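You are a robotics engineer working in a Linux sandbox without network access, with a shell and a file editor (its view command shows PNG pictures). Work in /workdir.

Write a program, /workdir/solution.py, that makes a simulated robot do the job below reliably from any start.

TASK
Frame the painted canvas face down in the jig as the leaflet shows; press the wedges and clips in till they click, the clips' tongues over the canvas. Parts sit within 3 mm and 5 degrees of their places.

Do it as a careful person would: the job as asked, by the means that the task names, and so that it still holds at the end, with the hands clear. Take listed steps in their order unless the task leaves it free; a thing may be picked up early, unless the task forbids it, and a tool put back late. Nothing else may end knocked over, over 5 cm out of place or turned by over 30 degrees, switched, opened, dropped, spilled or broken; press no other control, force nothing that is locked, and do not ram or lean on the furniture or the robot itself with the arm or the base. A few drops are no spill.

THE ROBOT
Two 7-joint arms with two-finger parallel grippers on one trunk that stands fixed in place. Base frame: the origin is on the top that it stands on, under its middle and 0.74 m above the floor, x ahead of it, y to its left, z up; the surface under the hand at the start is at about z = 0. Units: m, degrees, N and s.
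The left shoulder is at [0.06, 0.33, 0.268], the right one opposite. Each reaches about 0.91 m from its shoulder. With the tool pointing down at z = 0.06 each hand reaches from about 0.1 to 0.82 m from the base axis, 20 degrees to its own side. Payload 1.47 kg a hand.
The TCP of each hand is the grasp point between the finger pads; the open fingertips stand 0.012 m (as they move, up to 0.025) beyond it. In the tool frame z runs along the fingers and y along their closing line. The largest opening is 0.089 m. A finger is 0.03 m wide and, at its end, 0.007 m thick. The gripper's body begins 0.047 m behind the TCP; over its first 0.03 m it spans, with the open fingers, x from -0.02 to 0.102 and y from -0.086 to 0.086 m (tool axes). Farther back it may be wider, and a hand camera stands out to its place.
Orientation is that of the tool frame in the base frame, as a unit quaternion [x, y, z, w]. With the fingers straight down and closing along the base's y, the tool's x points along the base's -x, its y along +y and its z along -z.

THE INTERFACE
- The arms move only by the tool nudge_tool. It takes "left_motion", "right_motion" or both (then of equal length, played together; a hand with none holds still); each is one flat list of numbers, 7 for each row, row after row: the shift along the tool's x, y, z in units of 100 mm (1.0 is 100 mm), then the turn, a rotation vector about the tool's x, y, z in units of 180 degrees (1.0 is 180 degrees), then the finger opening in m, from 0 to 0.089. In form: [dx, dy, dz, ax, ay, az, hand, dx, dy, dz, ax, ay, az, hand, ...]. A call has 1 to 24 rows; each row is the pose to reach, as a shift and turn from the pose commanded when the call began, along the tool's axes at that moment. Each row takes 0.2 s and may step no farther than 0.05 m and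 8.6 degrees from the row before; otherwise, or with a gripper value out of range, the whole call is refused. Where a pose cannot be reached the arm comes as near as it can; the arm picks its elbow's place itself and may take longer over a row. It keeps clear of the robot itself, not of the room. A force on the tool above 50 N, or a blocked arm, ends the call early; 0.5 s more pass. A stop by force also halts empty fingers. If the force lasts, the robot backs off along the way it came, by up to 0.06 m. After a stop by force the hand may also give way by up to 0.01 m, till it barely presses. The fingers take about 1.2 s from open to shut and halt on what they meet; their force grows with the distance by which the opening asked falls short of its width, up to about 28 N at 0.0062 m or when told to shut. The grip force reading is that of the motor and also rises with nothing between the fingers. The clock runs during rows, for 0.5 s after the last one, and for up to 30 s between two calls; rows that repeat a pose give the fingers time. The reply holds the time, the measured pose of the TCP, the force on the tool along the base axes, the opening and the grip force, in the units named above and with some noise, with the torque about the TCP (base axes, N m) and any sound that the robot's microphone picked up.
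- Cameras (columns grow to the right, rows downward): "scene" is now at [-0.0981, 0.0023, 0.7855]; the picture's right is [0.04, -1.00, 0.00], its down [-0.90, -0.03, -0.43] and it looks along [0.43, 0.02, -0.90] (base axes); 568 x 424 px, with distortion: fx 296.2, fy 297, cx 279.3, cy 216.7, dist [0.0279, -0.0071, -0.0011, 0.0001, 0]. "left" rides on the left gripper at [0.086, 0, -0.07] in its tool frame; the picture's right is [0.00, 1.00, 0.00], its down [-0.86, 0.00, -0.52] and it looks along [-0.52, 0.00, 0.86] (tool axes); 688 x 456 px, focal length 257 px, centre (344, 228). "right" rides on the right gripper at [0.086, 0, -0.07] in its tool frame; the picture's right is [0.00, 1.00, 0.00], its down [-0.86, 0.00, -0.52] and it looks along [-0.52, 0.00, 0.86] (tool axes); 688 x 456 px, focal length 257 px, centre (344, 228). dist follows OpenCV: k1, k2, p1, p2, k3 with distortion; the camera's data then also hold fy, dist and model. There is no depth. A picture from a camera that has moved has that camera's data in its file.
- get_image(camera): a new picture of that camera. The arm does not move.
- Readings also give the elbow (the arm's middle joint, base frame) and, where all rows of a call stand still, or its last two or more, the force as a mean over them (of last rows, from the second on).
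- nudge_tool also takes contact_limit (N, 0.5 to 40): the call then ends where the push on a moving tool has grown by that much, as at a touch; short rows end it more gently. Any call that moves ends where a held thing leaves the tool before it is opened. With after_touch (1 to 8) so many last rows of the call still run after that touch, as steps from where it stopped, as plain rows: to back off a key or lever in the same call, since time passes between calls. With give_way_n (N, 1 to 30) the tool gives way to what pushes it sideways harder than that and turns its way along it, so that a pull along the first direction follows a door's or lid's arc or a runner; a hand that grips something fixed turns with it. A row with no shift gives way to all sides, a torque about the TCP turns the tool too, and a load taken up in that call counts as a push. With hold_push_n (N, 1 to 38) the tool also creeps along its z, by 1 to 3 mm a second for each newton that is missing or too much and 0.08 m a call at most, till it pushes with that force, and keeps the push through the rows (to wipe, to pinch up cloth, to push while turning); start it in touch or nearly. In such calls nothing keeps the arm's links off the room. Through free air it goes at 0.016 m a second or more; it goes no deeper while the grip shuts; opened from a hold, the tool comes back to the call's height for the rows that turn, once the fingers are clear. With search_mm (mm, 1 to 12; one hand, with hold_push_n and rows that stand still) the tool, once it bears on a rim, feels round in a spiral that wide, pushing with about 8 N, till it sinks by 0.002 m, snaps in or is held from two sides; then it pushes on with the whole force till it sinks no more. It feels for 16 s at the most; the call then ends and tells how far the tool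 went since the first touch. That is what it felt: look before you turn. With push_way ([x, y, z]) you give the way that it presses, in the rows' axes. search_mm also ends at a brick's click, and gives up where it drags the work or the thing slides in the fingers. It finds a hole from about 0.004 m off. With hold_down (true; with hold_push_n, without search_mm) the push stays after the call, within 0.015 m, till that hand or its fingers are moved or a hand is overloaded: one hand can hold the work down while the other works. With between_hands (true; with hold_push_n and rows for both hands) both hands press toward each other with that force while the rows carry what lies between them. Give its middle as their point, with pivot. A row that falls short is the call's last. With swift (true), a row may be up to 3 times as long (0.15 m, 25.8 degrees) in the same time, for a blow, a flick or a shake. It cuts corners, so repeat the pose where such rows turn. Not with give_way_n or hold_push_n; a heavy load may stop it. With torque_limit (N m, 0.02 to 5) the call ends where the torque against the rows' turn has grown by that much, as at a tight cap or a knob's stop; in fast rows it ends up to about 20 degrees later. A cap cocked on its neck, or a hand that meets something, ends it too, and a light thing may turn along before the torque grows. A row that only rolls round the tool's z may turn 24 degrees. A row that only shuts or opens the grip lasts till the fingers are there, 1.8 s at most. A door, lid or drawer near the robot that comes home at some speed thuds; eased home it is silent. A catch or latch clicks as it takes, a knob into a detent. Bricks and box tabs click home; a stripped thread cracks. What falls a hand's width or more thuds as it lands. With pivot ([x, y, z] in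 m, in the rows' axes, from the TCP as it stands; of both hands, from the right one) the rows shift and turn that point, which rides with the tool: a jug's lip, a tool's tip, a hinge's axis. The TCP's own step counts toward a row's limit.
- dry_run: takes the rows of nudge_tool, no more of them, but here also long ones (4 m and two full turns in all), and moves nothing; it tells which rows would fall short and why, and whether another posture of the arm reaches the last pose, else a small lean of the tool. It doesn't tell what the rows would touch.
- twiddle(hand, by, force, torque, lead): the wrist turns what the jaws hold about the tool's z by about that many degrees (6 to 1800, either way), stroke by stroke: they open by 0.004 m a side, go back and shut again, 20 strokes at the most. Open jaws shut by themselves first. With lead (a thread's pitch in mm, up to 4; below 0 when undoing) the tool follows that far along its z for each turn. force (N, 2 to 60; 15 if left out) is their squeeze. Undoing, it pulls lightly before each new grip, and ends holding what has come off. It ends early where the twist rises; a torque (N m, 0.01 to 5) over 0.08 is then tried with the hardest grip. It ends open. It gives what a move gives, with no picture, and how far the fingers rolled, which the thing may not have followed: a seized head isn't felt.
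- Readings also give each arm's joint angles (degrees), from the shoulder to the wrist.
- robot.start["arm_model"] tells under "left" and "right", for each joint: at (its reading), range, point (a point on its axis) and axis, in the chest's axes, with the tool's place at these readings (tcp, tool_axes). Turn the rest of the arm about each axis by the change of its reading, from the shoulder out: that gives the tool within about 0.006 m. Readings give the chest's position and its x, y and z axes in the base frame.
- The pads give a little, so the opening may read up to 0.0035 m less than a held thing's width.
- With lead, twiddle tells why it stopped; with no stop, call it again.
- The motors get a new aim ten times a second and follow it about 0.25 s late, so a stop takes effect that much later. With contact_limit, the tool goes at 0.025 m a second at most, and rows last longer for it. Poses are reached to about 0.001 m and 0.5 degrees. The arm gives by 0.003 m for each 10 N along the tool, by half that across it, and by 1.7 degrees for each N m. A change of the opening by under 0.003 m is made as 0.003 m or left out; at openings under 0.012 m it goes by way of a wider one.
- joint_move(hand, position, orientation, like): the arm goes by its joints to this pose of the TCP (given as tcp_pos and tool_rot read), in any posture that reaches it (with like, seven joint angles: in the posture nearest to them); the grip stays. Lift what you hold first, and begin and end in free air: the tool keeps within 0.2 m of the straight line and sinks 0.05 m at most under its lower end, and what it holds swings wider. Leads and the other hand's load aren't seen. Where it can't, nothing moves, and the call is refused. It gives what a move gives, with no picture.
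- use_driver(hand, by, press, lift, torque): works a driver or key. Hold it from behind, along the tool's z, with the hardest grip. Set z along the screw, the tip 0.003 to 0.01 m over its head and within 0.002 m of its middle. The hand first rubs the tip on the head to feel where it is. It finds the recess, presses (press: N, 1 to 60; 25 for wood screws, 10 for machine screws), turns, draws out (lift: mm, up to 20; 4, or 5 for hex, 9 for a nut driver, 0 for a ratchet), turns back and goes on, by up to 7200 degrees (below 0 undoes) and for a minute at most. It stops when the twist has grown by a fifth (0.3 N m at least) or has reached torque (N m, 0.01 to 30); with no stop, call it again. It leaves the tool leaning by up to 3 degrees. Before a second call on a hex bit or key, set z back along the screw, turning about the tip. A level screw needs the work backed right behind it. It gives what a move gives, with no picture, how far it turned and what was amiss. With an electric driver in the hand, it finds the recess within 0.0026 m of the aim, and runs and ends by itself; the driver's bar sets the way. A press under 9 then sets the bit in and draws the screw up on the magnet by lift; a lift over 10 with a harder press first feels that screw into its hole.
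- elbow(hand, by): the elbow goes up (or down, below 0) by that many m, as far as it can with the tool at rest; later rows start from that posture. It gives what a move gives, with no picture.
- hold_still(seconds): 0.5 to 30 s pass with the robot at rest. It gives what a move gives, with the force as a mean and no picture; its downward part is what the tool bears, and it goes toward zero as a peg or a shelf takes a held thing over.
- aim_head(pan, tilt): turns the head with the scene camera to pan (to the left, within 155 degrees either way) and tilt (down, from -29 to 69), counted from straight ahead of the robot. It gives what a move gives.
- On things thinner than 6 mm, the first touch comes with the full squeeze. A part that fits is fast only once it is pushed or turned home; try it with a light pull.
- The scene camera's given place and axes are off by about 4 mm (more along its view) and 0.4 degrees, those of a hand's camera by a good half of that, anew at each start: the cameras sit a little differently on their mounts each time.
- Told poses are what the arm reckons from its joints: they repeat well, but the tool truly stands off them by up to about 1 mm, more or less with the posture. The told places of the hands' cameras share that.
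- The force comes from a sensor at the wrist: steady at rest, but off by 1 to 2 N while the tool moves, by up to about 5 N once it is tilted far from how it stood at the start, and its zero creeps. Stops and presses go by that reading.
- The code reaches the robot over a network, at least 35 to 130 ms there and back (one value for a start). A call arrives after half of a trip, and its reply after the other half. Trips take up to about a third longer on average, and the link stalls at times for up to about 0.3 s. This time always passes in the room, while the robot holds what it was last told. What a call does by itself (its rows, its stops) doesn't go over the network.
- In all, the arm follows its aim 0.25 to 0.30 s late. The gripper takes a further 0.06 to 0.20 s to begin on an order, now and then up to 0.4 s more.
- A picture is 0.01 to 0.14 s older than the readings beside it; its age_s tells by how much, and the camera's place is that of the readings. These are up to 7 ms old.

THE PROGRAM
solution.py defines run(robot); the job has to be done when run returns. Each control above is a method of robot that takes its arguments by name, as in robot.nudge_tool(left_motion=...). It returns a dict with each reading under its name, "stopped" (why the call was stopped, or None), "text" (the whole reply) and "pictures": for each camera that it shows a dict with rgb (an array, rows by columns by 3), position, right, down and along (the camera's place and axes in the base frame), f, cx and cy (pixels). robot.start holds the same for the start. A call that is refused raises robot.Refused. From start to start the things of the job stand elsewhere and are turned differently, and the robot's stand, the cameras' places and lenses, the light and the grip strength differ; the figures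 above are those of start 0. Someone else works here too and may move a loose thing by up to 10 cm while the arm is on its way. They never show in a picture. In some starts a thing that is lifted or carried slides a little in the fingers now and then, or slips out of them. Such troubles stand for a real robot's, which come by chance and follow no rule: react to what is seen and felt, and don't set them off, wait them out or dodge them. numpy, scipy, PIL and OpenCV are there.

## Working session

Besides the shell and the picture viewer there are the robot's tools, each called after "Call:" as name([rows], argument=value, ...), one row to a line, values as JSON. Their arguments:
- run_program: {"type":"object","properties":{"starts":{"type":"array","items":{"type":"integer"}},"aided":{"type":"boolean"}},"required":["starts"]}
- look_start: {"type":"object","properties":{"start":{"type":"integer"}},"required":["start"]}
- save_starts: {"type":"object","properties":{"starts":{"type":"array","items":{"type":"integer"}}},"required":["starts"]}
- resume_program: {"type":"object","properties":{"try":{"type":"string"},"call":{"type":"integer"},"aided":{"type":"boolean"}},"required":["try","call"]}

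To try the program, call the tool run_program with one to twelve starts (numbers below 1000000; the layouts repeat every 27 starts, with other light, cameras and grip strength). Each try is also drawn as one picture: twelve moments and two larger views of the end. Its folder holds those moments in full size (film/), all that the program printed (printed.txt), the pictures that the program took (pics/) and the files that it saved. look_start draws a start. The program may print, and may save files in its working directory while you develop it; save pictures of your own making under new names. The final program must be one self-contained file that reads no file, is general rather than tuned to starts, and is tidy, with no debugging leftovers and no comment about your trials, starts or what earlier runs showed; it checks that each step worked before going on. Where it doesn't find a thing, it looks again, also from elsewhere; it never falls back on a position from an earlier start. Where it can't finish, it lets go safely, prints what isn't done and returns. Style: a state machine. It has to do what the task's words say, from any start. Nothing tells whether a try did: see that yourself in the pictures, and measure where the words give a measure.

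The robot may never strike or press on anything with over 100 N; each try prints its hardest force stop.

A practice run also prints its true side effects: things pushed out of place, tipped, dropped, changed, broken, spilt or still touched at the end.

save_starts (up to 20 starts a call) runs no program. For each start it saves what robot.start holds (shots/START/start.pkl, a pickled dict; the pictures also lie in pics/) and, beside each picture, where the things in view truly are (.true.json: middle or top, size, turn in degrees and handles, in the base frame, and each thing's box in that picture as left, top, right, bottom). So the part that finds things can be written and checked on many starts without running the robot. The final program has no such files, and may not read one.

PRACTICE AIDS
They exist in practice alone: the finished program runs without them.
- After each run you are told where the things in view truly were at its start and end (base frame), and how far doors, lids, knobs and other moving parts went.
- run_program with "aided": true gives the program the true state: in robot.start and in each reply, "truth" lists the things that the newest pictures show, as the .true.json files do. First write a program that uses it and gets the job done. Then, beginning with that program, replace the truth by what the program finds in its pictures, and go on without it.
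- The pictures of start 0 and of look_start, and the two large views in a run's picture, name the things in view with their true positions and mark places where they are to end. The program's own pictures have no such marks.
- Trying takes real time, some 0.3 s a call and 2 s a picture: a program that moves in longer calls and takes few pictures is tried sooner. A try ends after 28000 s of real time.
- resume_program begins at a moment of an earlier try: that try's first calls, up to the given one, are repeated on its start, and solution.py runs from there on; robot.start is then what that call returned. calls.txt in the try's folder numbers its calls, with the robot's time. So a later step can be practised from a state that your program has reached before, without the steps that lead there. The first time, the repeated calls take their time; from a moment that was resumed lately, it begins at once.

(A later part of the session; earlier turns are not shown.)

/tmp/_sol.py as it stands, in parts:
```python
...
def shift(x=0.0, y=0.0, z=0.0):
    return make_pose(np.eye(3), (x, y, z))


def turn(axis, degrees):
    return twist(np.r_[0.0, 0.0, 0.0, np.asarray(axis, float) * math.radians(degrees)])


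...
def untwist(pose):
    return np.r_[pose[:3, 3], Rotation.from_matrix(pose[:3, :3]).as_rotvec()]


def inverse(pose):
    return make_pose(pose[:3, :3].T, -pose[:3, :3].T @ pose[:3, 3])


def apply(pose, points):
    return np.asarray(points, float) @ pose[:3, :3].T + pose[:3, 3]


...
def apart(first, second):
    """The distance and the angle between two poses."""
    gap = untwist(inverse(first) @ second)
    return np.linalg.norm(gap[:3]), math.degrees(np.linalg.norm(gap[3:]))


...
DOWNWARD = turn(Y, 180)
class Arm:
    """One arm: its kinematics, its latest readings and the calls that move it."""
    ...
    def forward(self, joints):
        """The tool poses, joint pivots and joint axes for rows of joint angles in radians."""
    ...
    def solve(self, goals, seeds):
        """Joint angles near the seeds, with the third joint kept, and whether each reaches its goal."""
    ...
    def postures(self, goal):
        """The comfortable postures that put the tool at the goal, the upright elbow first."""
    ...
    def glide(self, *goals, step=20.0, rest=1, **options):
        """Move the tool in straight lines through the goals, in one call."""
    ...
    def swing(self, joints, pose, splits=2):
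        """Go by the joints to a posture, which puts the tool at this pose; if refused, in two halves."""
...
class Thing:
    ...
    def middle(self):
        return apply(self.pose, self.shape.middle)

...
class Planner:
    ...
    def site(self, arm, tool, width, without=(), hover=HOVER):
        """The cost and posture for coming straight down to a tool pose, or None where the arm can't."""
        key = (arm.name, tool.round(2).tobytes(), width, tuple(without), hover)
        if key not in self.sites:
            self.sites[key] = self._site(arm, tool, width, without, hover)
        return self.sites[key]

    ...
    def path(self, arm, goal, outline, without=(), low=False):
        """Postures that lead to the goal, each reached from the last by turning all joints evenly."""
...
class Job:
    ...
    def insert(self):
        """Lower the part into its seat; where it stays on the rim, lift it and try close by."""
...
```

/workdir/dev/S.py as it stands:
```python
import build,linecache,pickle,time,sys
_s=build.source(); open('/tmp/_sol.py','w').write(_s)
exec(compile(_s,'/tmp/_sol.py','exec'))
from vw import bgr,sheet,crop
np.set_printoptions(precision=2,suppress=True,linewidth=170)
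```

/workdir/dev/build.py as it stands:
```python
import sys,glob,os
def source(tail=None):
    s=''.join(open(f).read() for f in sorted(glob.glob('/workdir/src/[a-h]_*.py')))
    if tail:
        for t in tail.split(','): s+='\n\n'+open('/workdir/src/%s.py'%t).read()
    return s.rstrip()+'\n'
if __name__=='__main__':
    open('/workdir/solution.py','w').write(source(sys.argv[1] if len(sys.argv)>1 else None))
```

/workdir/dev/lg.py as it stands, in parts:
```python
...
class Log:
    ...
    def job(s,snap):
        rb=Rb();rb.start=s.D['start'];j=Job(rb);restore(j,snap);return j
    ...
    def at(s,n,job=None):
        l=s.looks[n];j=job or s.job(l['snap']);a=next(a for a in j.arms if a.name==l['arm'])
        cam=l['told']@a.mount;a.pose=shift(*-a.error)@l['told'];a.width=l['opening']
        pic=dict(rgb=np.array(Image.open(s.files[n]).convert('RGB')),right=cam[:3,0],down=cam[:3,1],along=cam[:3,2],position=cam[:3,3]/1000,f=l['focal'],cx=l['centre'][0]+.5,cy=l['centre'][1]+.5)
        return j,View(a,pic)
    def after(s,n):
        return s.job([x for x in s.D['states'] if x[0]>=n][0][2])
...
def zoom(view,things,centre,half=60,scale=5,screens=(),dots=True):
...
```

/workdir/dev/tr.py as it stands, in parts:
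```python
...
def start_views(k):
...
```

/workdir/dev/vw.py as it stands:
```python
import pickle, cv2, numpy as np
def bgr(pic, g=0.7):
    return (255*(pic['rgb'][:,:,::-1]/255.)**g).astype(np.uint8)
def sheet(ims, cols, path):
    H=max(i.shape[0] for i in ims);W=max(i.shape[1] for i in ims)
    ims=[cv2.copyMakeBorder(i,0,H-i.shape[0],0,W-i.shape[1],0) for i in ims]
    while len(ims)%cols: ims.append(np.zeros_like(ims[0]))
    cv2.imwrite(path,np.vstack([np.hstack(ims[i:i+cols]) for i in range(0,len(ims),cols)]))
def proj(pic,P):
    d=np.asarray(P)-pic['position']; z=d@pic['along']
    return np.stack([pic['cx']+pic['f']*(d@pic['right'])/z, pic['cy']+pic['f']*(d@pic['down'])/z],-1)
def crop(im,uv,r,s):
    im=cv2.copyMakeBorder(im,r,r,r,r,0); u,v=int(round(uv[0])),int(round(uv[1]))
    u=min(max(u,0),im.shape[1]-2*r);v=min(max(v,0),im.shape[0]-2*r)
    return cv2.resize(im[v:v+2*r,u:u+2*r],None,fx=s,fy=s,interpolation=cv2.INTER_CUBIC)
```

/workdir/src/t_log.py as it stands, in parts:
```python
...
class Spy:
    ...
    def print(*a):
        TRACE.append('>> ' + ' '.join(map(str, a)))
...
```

View /workdir/pics/m1.png

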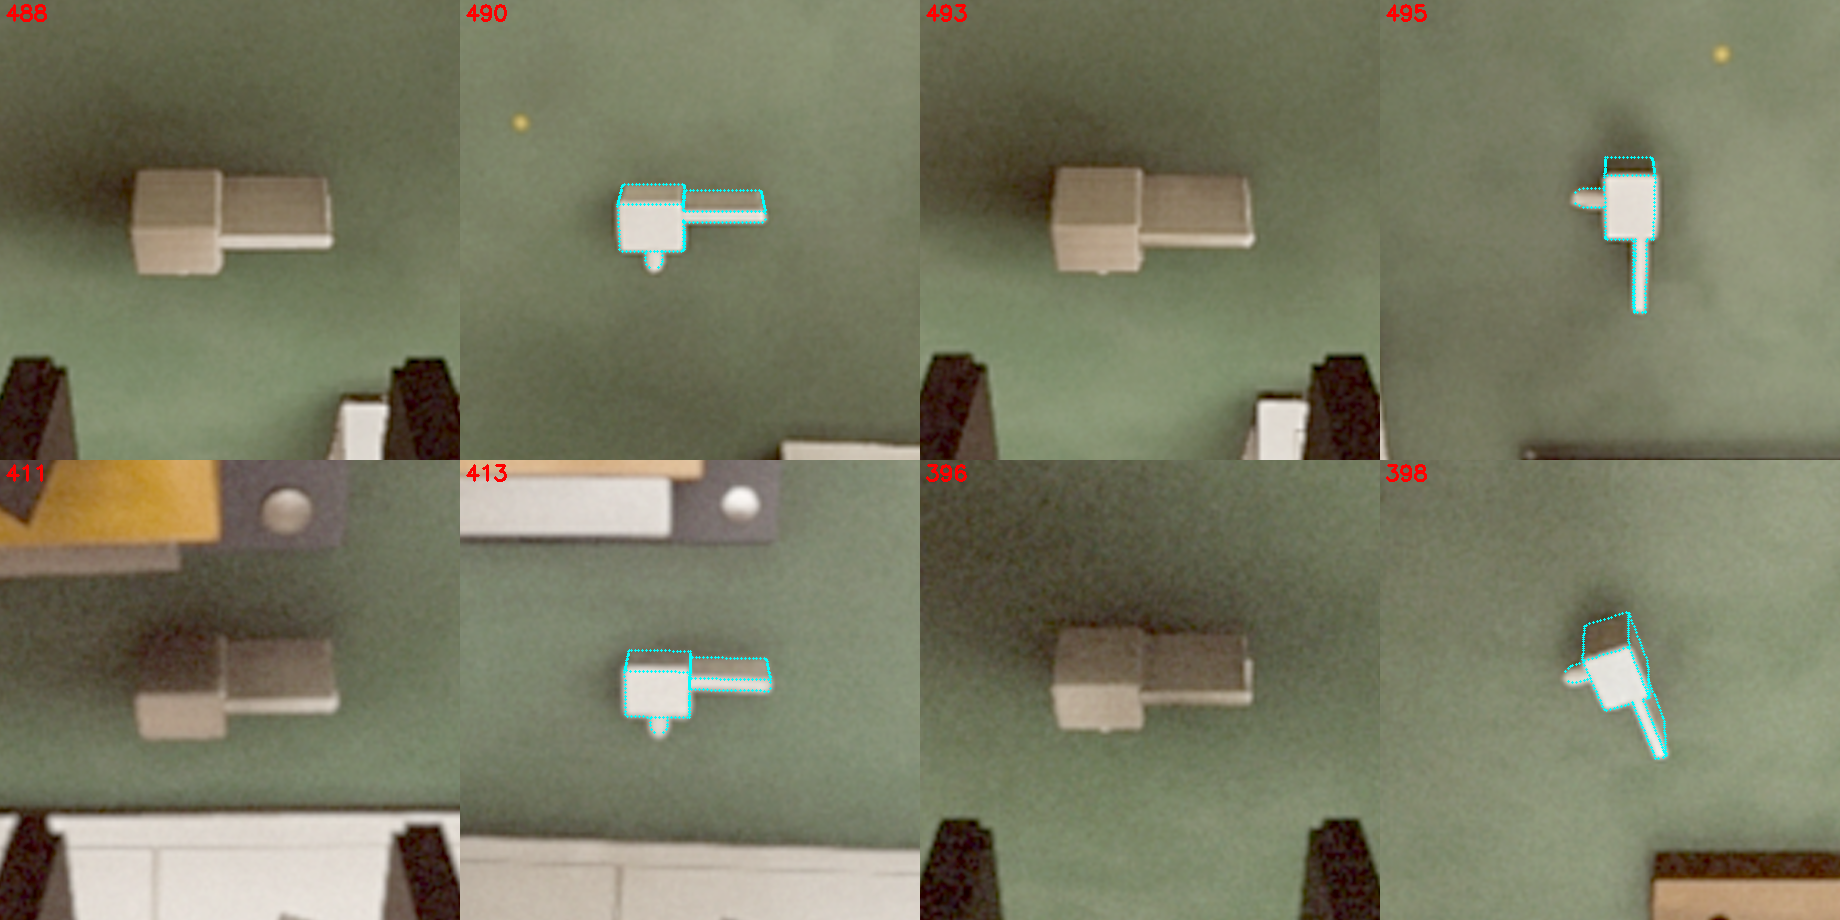

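```bash
cd /workdir/dev; cat > t23.py <<'E'
from lg import *
np.set_printoptions(precision=1,suppress=True,linewidth=190)
import re
for r in ('024_start1','024_start4','024_start5','024_start9','024_start11'):
    L=Log(r);tr=open(L.dir+'/trace.txt').read().split('\n')
    for i,(n,name,s) in enumerate(L.D['states']):
        if name=='recover':
            p=L.D['states'][i-1];k=L.job(s)
            if not k.site: continue
            a=next(a for a in k.arms if a.name==k.site[0]);T=k.site[1]
            seq=[l.split(' p[')[0][-9:]+' '+l.split(' p[')[1].split(']')[0] if ' p[' in l else 'REF' for l in tr if re.match(r'\d+ ',l) and p[0]<int(l.split()[0])<=n and 'look' not in l]
            print(r,n,p[1],a.name,'site',T[:3,3],'z',T[:3,2],'x',T[:3,0]);print('    now',np.degrees(a.joints),'goal',np.degrees(k.move.pick) if k.move else '');print('    ',seq)
L=Log('024_start11');j=L.job(L.D['states'][-1][2]);print([(t.kind,t.middle.round(),t.seat,t.clicked) for t in j.scene.things if t.kind in('canvas','wedge','pad')])
E
python3 t23.py
```

```text
024_start1 256 search right site [201.7 240.2 199.8] z [-0.3 -0.  -1. ] x [ 1.  -0.  -0.3]
    now [ 69.4  16.1   3.2 100.7  10.9  67.2  46.4] goal 
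     ['REF', ' joint r  164.6 129.8 194.7', 'REF', ' joint r  184.1 189.2 202.1', 'REF']
024_start4 185 approach left site [129.5 259.3  34.6] z [-0.4  0.4 -0.8] x [ 0.6 -0.6 -0.6]
    now [ 24.6 -21.4  22.7 158.9   9.6  66.8  -8.1] goal [ 18.1 -31.9  30.  170.1  13.6  74.7 -11.7]
     [' nudge l  394.  -11.9 106.4', 'REF', ' joint l  253.6 111.  107.4', 'REF', ' joint l  189.6 183.3  96.9', 'REF']
024_start4 244 approach left site [128.1 258.   34.6] z [-0.4  0.4 -0.8] x [ 0.6 -0.6 -0.6]
    now [ 17.  -30.4  29.8 167.5  10.5  75.2 -13.6] goal [ 20.4 -31.9  30.  170.1  13.1  74.6 -12.3]
     [' nudge l  301.1 620.4 330.1', ' joint r   301.2 -620.4  330.5', ' joint l  197.8 258.7 112.9', 'REF', ' joint l  161.1 256.   98.2', 'REF', ' joint l  144.8 256.8  91.2', 'REF']
024_start5 157 approach left site [166.2 185.6  33.6] z [-0.1  0.2 -1. ] x [-0.3  0.9  0.3]
    now [ -3.7 -52.2  48.3 163.1  33.7  72.5 104.1] goal [  7.7 -56.   60.  169.   41.4  71.  129.6]
     [' nudge l  300.  620.4 329.3', ' joint r   347.8 -355.4  219.7', ' joint r   302.1 -618.5  329.7', ' joint l  309.9 415.6 266.8', 'REF', ' joint l  273.4 227.6 175.1', 'REF', ' joint l  217.4 187.4 125.9', 'REF']
024_start9 172 approach left site [216.6 269.6  34.6] z [ 0.1  0.6 -0.8] x [0.2 0.8 0.6]
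    now [-13.  -84.8  73.  162.   46.2  88.3  63. ] goal [  -5.9 -103.4   90.   168.3   58.    96.    75.7]
     [' nudge l  300.  619.3 329.8', ' joint r   385.5 -337.   206. ', ' joint r   299.9 -619.3  330.3', ' joint l  360.  366.6 267.7', 'REF', ' joint l  252.  201.8 176.3', 'REF', ' joint l  216.3 218.3 115.4', 'REF']
024_start9 475 search right site [200.9 239.8 199.9] z [-0.3  0.  -1. ] x [ 1.  -0.  -0.3]
    now [ 71.2  15.8   1.7 101.1  10.8  67.2  62.1] goal 
     ['REF', ' joint r  159.1 129.  194.4', 'REF', ' joint r  180.6 188.  201.7', 'REF']
024_start11 256 search right site [201.7 240.2 199.8] z [-0.3 -0.  -1. ] x [ 1.  -0.  -0.3]
    now [ 69.4  16.1   3.2 100.7  10.9  67.2  46.4] goal 
     ['REF', ' joint r  164.6 129.8 194.7', 'REF', ' joint r  184.1 189.2 202.1', 'REF']
[('pad', array([ 356., -524.,    2.]), ('bench', 0), False), ('wedge', array([393., -12.,  27.]), ('wedge', 1), True), ('wedge', array([216., -12.,  27.]), ('wedge', 2), True), ('wedge', array([ 393., -190.,   27.]), ('wedge', 0), True), ('wedge', array([ 216., -191.,   27.]), ('wedge', 3), True)]
```

```bash
cd /workdir/dev; cat > t24.py <<'E'
from lg import *
np.set_printoptions(precision=1,suppress=True,linewidth=190)
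for k in range(27):
    vs,T=start_views(k);B=[v.arm.base[:2] for v in vs];o=[]
    for t in T:
        if t['name'] in('corner wedge','canvas clip','frame molding'):
            c=np.array(t['centre'][:2])*1000;d=[np.linalg.norm(c-b) for b in B]
            if min(d)<175 or np.linalg.norm(c)<150: o.append('%s(%d,%d) b%d p%d'%(t['name'].split()[1][:2],*c,min(d),np.linalg.norm(c)))
    print(k,len(T),B[0],'; '.join(o))
a=vs[0].arm;print(np.degrees(a.limits).T)
rows=[]
for f in sorted(glob.glob('/workdir/runs/02[04]*/log.pkl')):
    D=pickle.load(open(f,'rb'))
    for n,name,s in D['states']:
        for nm,a in s['arms'].items():
            if a['joints'][3]>2.75 and name!='recover': rows.append(np.r_[np.degrees(a['joints']),a['pose'][:3,3]])
rows=np.array(rows);print(rows[np.argsort(-rows[:,3])][:14:1])
E
python3 t24.py
```

```text
0 0 [ 60. 330.] 
1 15 [ 60. 330.] we(192,263) b148 p325
2 0 [ 60.  329.9] 
3 0 [ 60.1 329.9] 
4 15 [ 60.1 330.1] we(126,263) b94 p291; we(85,35) b296 p91
5 14 [ 60.  330.1] cl(207,292) b151 p357; we(207,380) b155 p432
6 0 [ 59.9 329.9] 
7 0 [ 60.1 329.9] 
8 0 [ 59.8 329.9] 
9 15 [ 60.  329.9] we(217,273) b166 p348; cl(90,67) b264 p112; we(65,-63) b267 p90; cl(82,182) b149 p199
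10 0 [ 59.9 330. ] 
11 16 [ 60.1 330.1] cl(107,199) b139 p225; we(105,43) b290 p113
12 0 [ 60.  330.2] 
13 13 [ 60.1 330.1] 
14 0 [ 60.1 330. ] 
15 15 [ 60.  330.1] we(81,101) b230 p129; cl(90,163) b169 p186
16 16 [ 60.  330.1] 
17 15 [ 60. 330.] we(116,92) b244 p148; we(68,128) b202 p144; cl(91,225) b109 p242; we(135,35) b304 p139
18 15 [ 59.9 330. ] cl(133,232) b122 p267
19 14 [ 59.9 330. ] mo(88,-211) b122 p228; we(78,67) b263 p102; cl(25,170) b163 p171
20 15 [ 59.9 330. ] cl(107,41) b292 p114; we(102,-104) b229 p145
21 13 [ 60.2 330. ] 
22 16 [ 60.1 329.9] we(145,449) b146 p471
23 15 [ 60.1 330.1] we(163,351) b105 p387
24 15 [ 60. 330.] mo(227,-343) b167 p411; we(67,88) b242 p110; we(109,-7) b326 p109; cl(61,162) b168 p173
25 16 [ 59.7 330.1] cl(211,253) b169 p329; cl(148,409) b118 p434; cl(141,481) b171 p501; cl(222,315) b163 p385
26 0 [ 60.2 329.9] 
[[-175. -116. -175.   -3. -175.  -95. -175.]
 [ 175.  118.  175.  181.  175.  178.  175.]]
[[   9.3  -29.    -0.3  173.8   -0.1   35.1  -81.1  297.5  291.8   68.3]
 [-112.6  -25.4   46.3  173.1   26.3   54.4  -13.   102.8  455.9   30.3]
 [   9.2  -23.6   -0.9  173.    -0.2   30.5  -81.7  305.   292.2   55.9]
 [ -20.   -17.1   35.4  172.6  -17.    49.6  151.8  210.   377.5   34.3]
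 [   6.1  -51.5  -72.9  172.2  -70.4   73.9   -7.   124.8  501.5   29.2]
 [   0.3  -61.8  -58.   172.1  -60.2   85.5  -14.1  123.5  500.8   77.6]
 [ -37.6  -18.1   35.6  171.6   24.8   25.3  149.8  310.4  372.4   33.8]
 [  46.1  -40.1  -70.1  171.4  -61.4   43.6   31.2  290.7 -355.    33.7]
 [ -13.   -31.1   30.6  171.4   -8.6   63.1  142.7  208.3  376.7   82.5]
 [  43.5  -22.2    7.6  171.4  -10.2   43.2  148.6  212.7  193.7   49.4]
 [  23.8  -63.   -62.2  171.4  -54.8  101.8    6.   107.6  451.5   82.5]
 [  41.7  -55.9    0.8  171.1    3.6   79.2   10.9  156.4 -224.7  142.6]
 [  41.7  -55.9    0.8  171.1    3.6   79.2   10.9  156.4 -224.7  142.6]
 [  41.6  -55.5    0.6  171.     3.2   79.1   10.9  157.9 -225.4  142.7]]
```

```bash
cd /workdir/dev; cat > ../src/t_y.py <<'E'
def run(robot):
    np.set_printoptions(precision=1,suppress=True)
    arm=Arm(robot,'left')
    def dry(P):
        d=untwist(inverse(arm.pose)@P)
        r=robot.dry_run(left_motion=np.r_[d[:3]/100,d[3:]/np.pi,0.03].tolist())
        return ' '.join(l for l in r['text'].split('\n') if not l.startswith(('left_','right_','chest','head','t:')))[:420]
    for q,q0 in (([18.1,-31.9,30,170.1,13.6,74.7,-11.7],[17,-30.4,29.8,167.5,10.5,75.2,-13.6]),([7.7,-56,60,169,41.4,71,129.6],[-3.7,-52.2,48.3,163.1,33.7,72.5,104.1]),([-5.9,-103.4,90,168.3,58,96,75.7],[-13,-84.8,73,162,46.2,88.3,63])):
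        q,q0=np.radians(q),np.radians(q0)
        F=lambda q: arm.forward(q[None])[0][0]
        m=arm.solve(shift(60,0,150)@F(q0),[q0])[0][0]
        try:
            arm.swing(m,F(m));arm.swing(q0,F(q0))
        except Trouble as e: print('setup',e)
        print(dry(F(q)))
        for s in np.linspace(0.2,1.0,5):
            g=q0+s*(q-q0)
            try: arm.swing(g,F(g),0)
            except Trouble as e: print('refused at',s);break
        print(np.degrees(arm.joints))
        r=arm.glide(F(q),step=8);print('glide',r['stopped'],apart(arm.pose,F(q)),np.degrees(arm.joints),[l for l in r['text'].split('\n') if not l.startswith(('left_','right_','chest','head','t:'))])
        r=arm.glide(shift(z=-45)@F(q),step=8);print('down',r['stopped'],apart(arm.pose,shift(z=-45)@F(q)),np.degrees(arm.joints),[l for l in r['text'].split('\n') if not l.startswith(('left_','right_','chest','head','t:'))])
        arm.glide(F(q0),F(m))
E
python3 build.py t_log,t_y
```

```text
(no output)
```

Call:
run_program(starts=[21], aided=true)

```text
start 21: the program ran to its end; ended at 45 s after 30 calls; force stops 0; side effects: none; picture: runs/025_start21/film.png
truly, at the start (base frame, m): frame molding middle [0.252, 0.063, 0.009], turned 1.0 degrees; frame molding middle [0.323, 0.172, 0.009], turned 176.0 degrees; frame molding middle [0.346, -0.254, 0.009], turned -3.0 degrees; frame molding middle [0.321, -0.345, 0.009], turned 6.0 degrees; painted canvas middle [0.292, -0.511, 0.013], turned -86.0 degrees; canvas clip middle [0.447, 0.416, 0.008], turned -179.0 degrees; corner wedge middle [0.467, 0.14, 0.008], turned -156.0 degrees; canvas clip middle [0.252, 0.412, 0.008], turned -61.0 degrees; corner wedge middle [0.279, 0.241, 0.008], turned 44.0 degrees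; corner wedge middle [0.37, 0.117, 0.008], turned 171.0 degrees; canvas clip middle [0.551, 0.19, 0.008], turned -158.0 degrees; framing leaflet middle [0.591, -0.124, 0.133], turned -96.0 degrees; clip block middle [0.35, 0.32, 0.007], turned -90.0 degrees
truly, at the end (base frame, m): frame molding middle [0.252, 0.063, 0.009], turned 1.0 degrees; frame molding middle [0.323, 0.172, 0.009], turned 176.0 degrees; frame molding middle [0.346, -0.254, 0.009], turned -3.0 degrees; frame molding middle [0.321, -0.345, 0.009], turned 6.0 degrees; painted canvas middle [0.292, -0.511, 0.013], turned -86.0 degrees; canvas clip middle [0.447, 0.416, 0.008], turned -179.0 degrees; corner wedge middle [0.467, 0.14, 0.008], turned -156.0 degrees; canvas clip middle [0.252, 0.412, 0.008], turned -61.0 degrees; corner wedge middle [0.279, 0.241, 0.008], turned 44.0 degrees; corner wedge middle [0.37, 0.117, 0.008], turned 171.0 degrees; canvas clip middle [0.551, 0.19, 0.008], turned -158.0 degrees; clip block middle [0.35, 0.32, 0.007], turned -90.0 degrees; framing leaflet middle [0.591, -0.124, 0.133], turned -96.0 degrees
every row is in reach
[ 19.  -32.1  29.1 170.2  13.3  74.8 -11.4]
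glide None (np.float64(0.5669989881292384), 0.09076073376804068) [ 18.9 -32.   29.1 170.2  13.3  74.8 -11.4] ["left joints allow a turn about the tool's z of: [40.0, 0.0]"]
down None (np.float64(0.8235658441097766), 0.09510930593508499) [ 16.4 -19.   32.3 172.1  12.2  60.2  -8.6] ["left joints allow a turn about the tool's z of: [30.0, 0.0]"]
every row is in reach
refused at 1.0
[  5.2 -55.3  58.  167.8  40.1  71.3 124.5]
glide None (np.float64(0.29621415777875715), 0.20399512984054397) [ 10.  -53.4  57.6 169.4  39.   68.8 131.8] ["left joints allow a turn about the tool's z of: [360.0, 0.0]"]
down None (np.float64(0.19828278354127574), 0.22988231964731354) [ 22.6 -28.9  45.1 173.6  23.6  45.5 147.8] ["left joints allow a turn about the tool's z of: [360.0, 0.0]"]
every row is in reach
refused at 0.4
[-10.6 -85.2  75.9 163.4  46.8  87.4  67.7]
glide None (np.float64(0.3757105140665448), 0.19123076278442405) [ 21.1 -38.3  41.4 174.3  -3.8  58.6 128.8] ["left joints allow a turn about the tool's z of: [360.0, 0.0]"]
down None (np.float64(0.23374542038829632), 0.3436441395968175) [ 18.7 -21.8  39.3 175.  -18.   46.4 143.7] ["left joints allow a turn about the tool's z of: [330.0, 0.0]"]
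```

```bash
cd /workdir/dev; cat > ../src/t_y.py <<'E'
def run(robot):
    np.set_printoptions(precision=1,suppress=True)
    arms={n:Arm(robot,n) for n in ('left','right')};why=set()
    F=lambda a,q: a.forward(q[None])[0][0]
    def dry(arm,*Ps):
        rows=[]
        for P in Ps:
            d=untwist(inverse(arm.pose)@P);rows+=np.r_[d[:3]/100,d[3:]/np.pi,0.03].tolist()
        r=robot.dry_run(**{arm.name+'_motion':rows})
        t=' '.join(l for l in r['text'].split('\n') if not l.startswith(('left_','right_','chest','head','t:')))
        if 'every row' not in t: why.add(t[:330])
        return 'every row' in t
    L,R=arms['left'],arms['right']
    for name,arm,other,c,azs in (('other',R,L,L.base,(-30,-70)),('own',L,R,L.base,(0,-60)),('post',R,L,np.zeros(3),(0,50))):
        other.swing(other.home,F(other,other.home))
        for az in azs:
          for roll in (0,90,180):
            out=[]
            for lean,z in ((0,35),(25,35),(45,35),(65,35),(0,200)):
                def P(d,z=z): return shift(c[0],c[1],z)@turn(Z,az)@shift(d)@turn(Y,lean)@DOWNWARD@turn(Z,180+roll)
                if lean==0 and z==35:
                    js=arm.postures(P(260,330))
                    if not len(js): out.append('noik');break
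                    try: arm.swing(js[0],P(260,330))
                    except Trouble: out.append('ref');break
                lo,hi=40,260
                if not dry(arm,P(260)): out.append('-');continue
                while hi-lo>6:
                    m=(lo+hi)/2
                    if dry(arm,P(260),P(m)): hi=m
                    else: lo=m
                out.append(round(hi))
            print(name,az,roll,out)
    for w in list(why)[:5]: print(w)
E
python3 build.py t_log,t_y; python3 - <<'E'
import sys; sys.path.insert(0,'/workdir/dev')
from S import *
print((turn(Y,45)@DOWNWARD@turn(Z,180)).round(2))
E
```

```text
[[ 0.71  0.   -0.71  0.  ]
 [ 0.   -1.    0.    0.  ]
 [-0.71 -0.   -0.71  0.  ]
 [ 0.    0.    0.    1.  ]]
```

Call:
run_program(starts=[0], aided=true)

```text
start 0: the program ran to its end; ended at 106 s after 557 calls; force stops 0; side effects: none; picture: runs/026_start0/film.png
truly, at the start (base frame, m): 
truly, at the end (base frame, m): 
other -30 0 [171, 88, 85, 85, 191]
other -30 90 [171, 136, 126, 116, 222]
other -30 180 [178, 129, 92, 88, 243]
other -70 0 [167, 81, 85, 81, 191]
other -70 90 [167, 126, 119, 105, 205]
other -70 180 [171, 122, 85, 81, 236]
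own 0 0 [171, 88, 85, 85, 122]
own 0 90 [171, 140, 129, 116, 153]
own 0 180 [208, 143, 95, 85, 174]
own -60 0 [171, 88, 88, 85, 122]
own -60 90 [171, 129, 119, 109, 153]
own -60 180 [205, 147, 85, 85, 174]
post 0 0 [71, 47, 47, 47, 43]
post 0 90 [116, 105, 78, 68, 64]
post 0 180 [119, 68, 47, 43, 78]
post 50 0 ['ref']
post 50 90 ['-', '-', '-', '-', '-']
post 50 180 ['ref']
left hand would fall short: row 2 (row 2: the arm would meet the robot's body; short by 0.004 m and 0.0 degrees; no clear posture reaches the last pose from here; it does with the tool turned by [0.0, 15.0, 0.0] degrees about the base axes)
right hand would fall short: row 2 (row 2: the arm would meet the other arm; short by 0.021 m and 0.0 degrees; no clear posture reaches the last pose from here; it does with the tool turned by [14.0, 5.0, 0.0] degrees about the base axes)
right hand would fall short: row 2 (row 2: the arm would meet the robot's body; short by 0.03 m and 0.0 degrees; no clear posture reaches the last pose from here; it does with the tool turned by [14.0, 5.0, 0.0] degrees about the base axes)
right hand would fall short: row 2 (row 2: the arm would meet the other arm; short by 0.006 m and 0.0 degrees; no clear posture reaches the last pose from here; it does with the tool turned by [13.0, -8.0, 0.0] degrees about the base axes)
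right hand would fall short: row 2 (row 2: the arm would meet the other arm; short by 0.005 m and 0.0 degrees; no clear posture reaches the last pose from here; it does with the tool turned by [-4.0, 15.0, 0.0] degrees about the base axes)
```

```bash
cd /workdir/dev; cat > t22.py <<'E'
from lg import *
np.set_printoptions(precision=2,suppress=True,linewidth=170)
ims=[]
for r,c,kind,h,lo in (('024_start11',np.array([358,-524,12.]),'canvas',115,0),('024_start1',np.array([192,263,8.]),'wedge',35,185)):
  L=Log(r);cnt=0
  for n in L.looks:
    if n<lo or cnt>=7: continue
    l=L.looks[n];a=l['snap']['arms'][l['arm']];loc=apply(inverse(l['told']@a['mount']),c)
    if loc[2]<50 or abs(loc[0]/loc[2])>1.1 or not -.8<loc[1]/loc[2]<.4 or np.linalg.norm(loc)>600: continue
    j,v=L.at(n);k=L.after(n);ts=[t for t in k.scene.things if t.kind==kind and np.linalg.norm(t.middle-c)<40];cnt+=1
    im=zoom(v,ts,c,h,137/h);cv2.putText(im,str(n),(5,20),0,.7,(0,0,255),2);ims.append(im[:272,:272])
    print(n,l['state'],[(t.middle,round(t.score,2),t.pose[2,:3].round(),round(t.seen_from)) for t in ts])
sheet(ims,7,'/workdir/pics/m1.png')
E
python3 t22.py
```

```text
11 survey []
111 approach []
227 search []
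229 search []
231 search []
239 search []
241 search []
258 search []
268 search []
```

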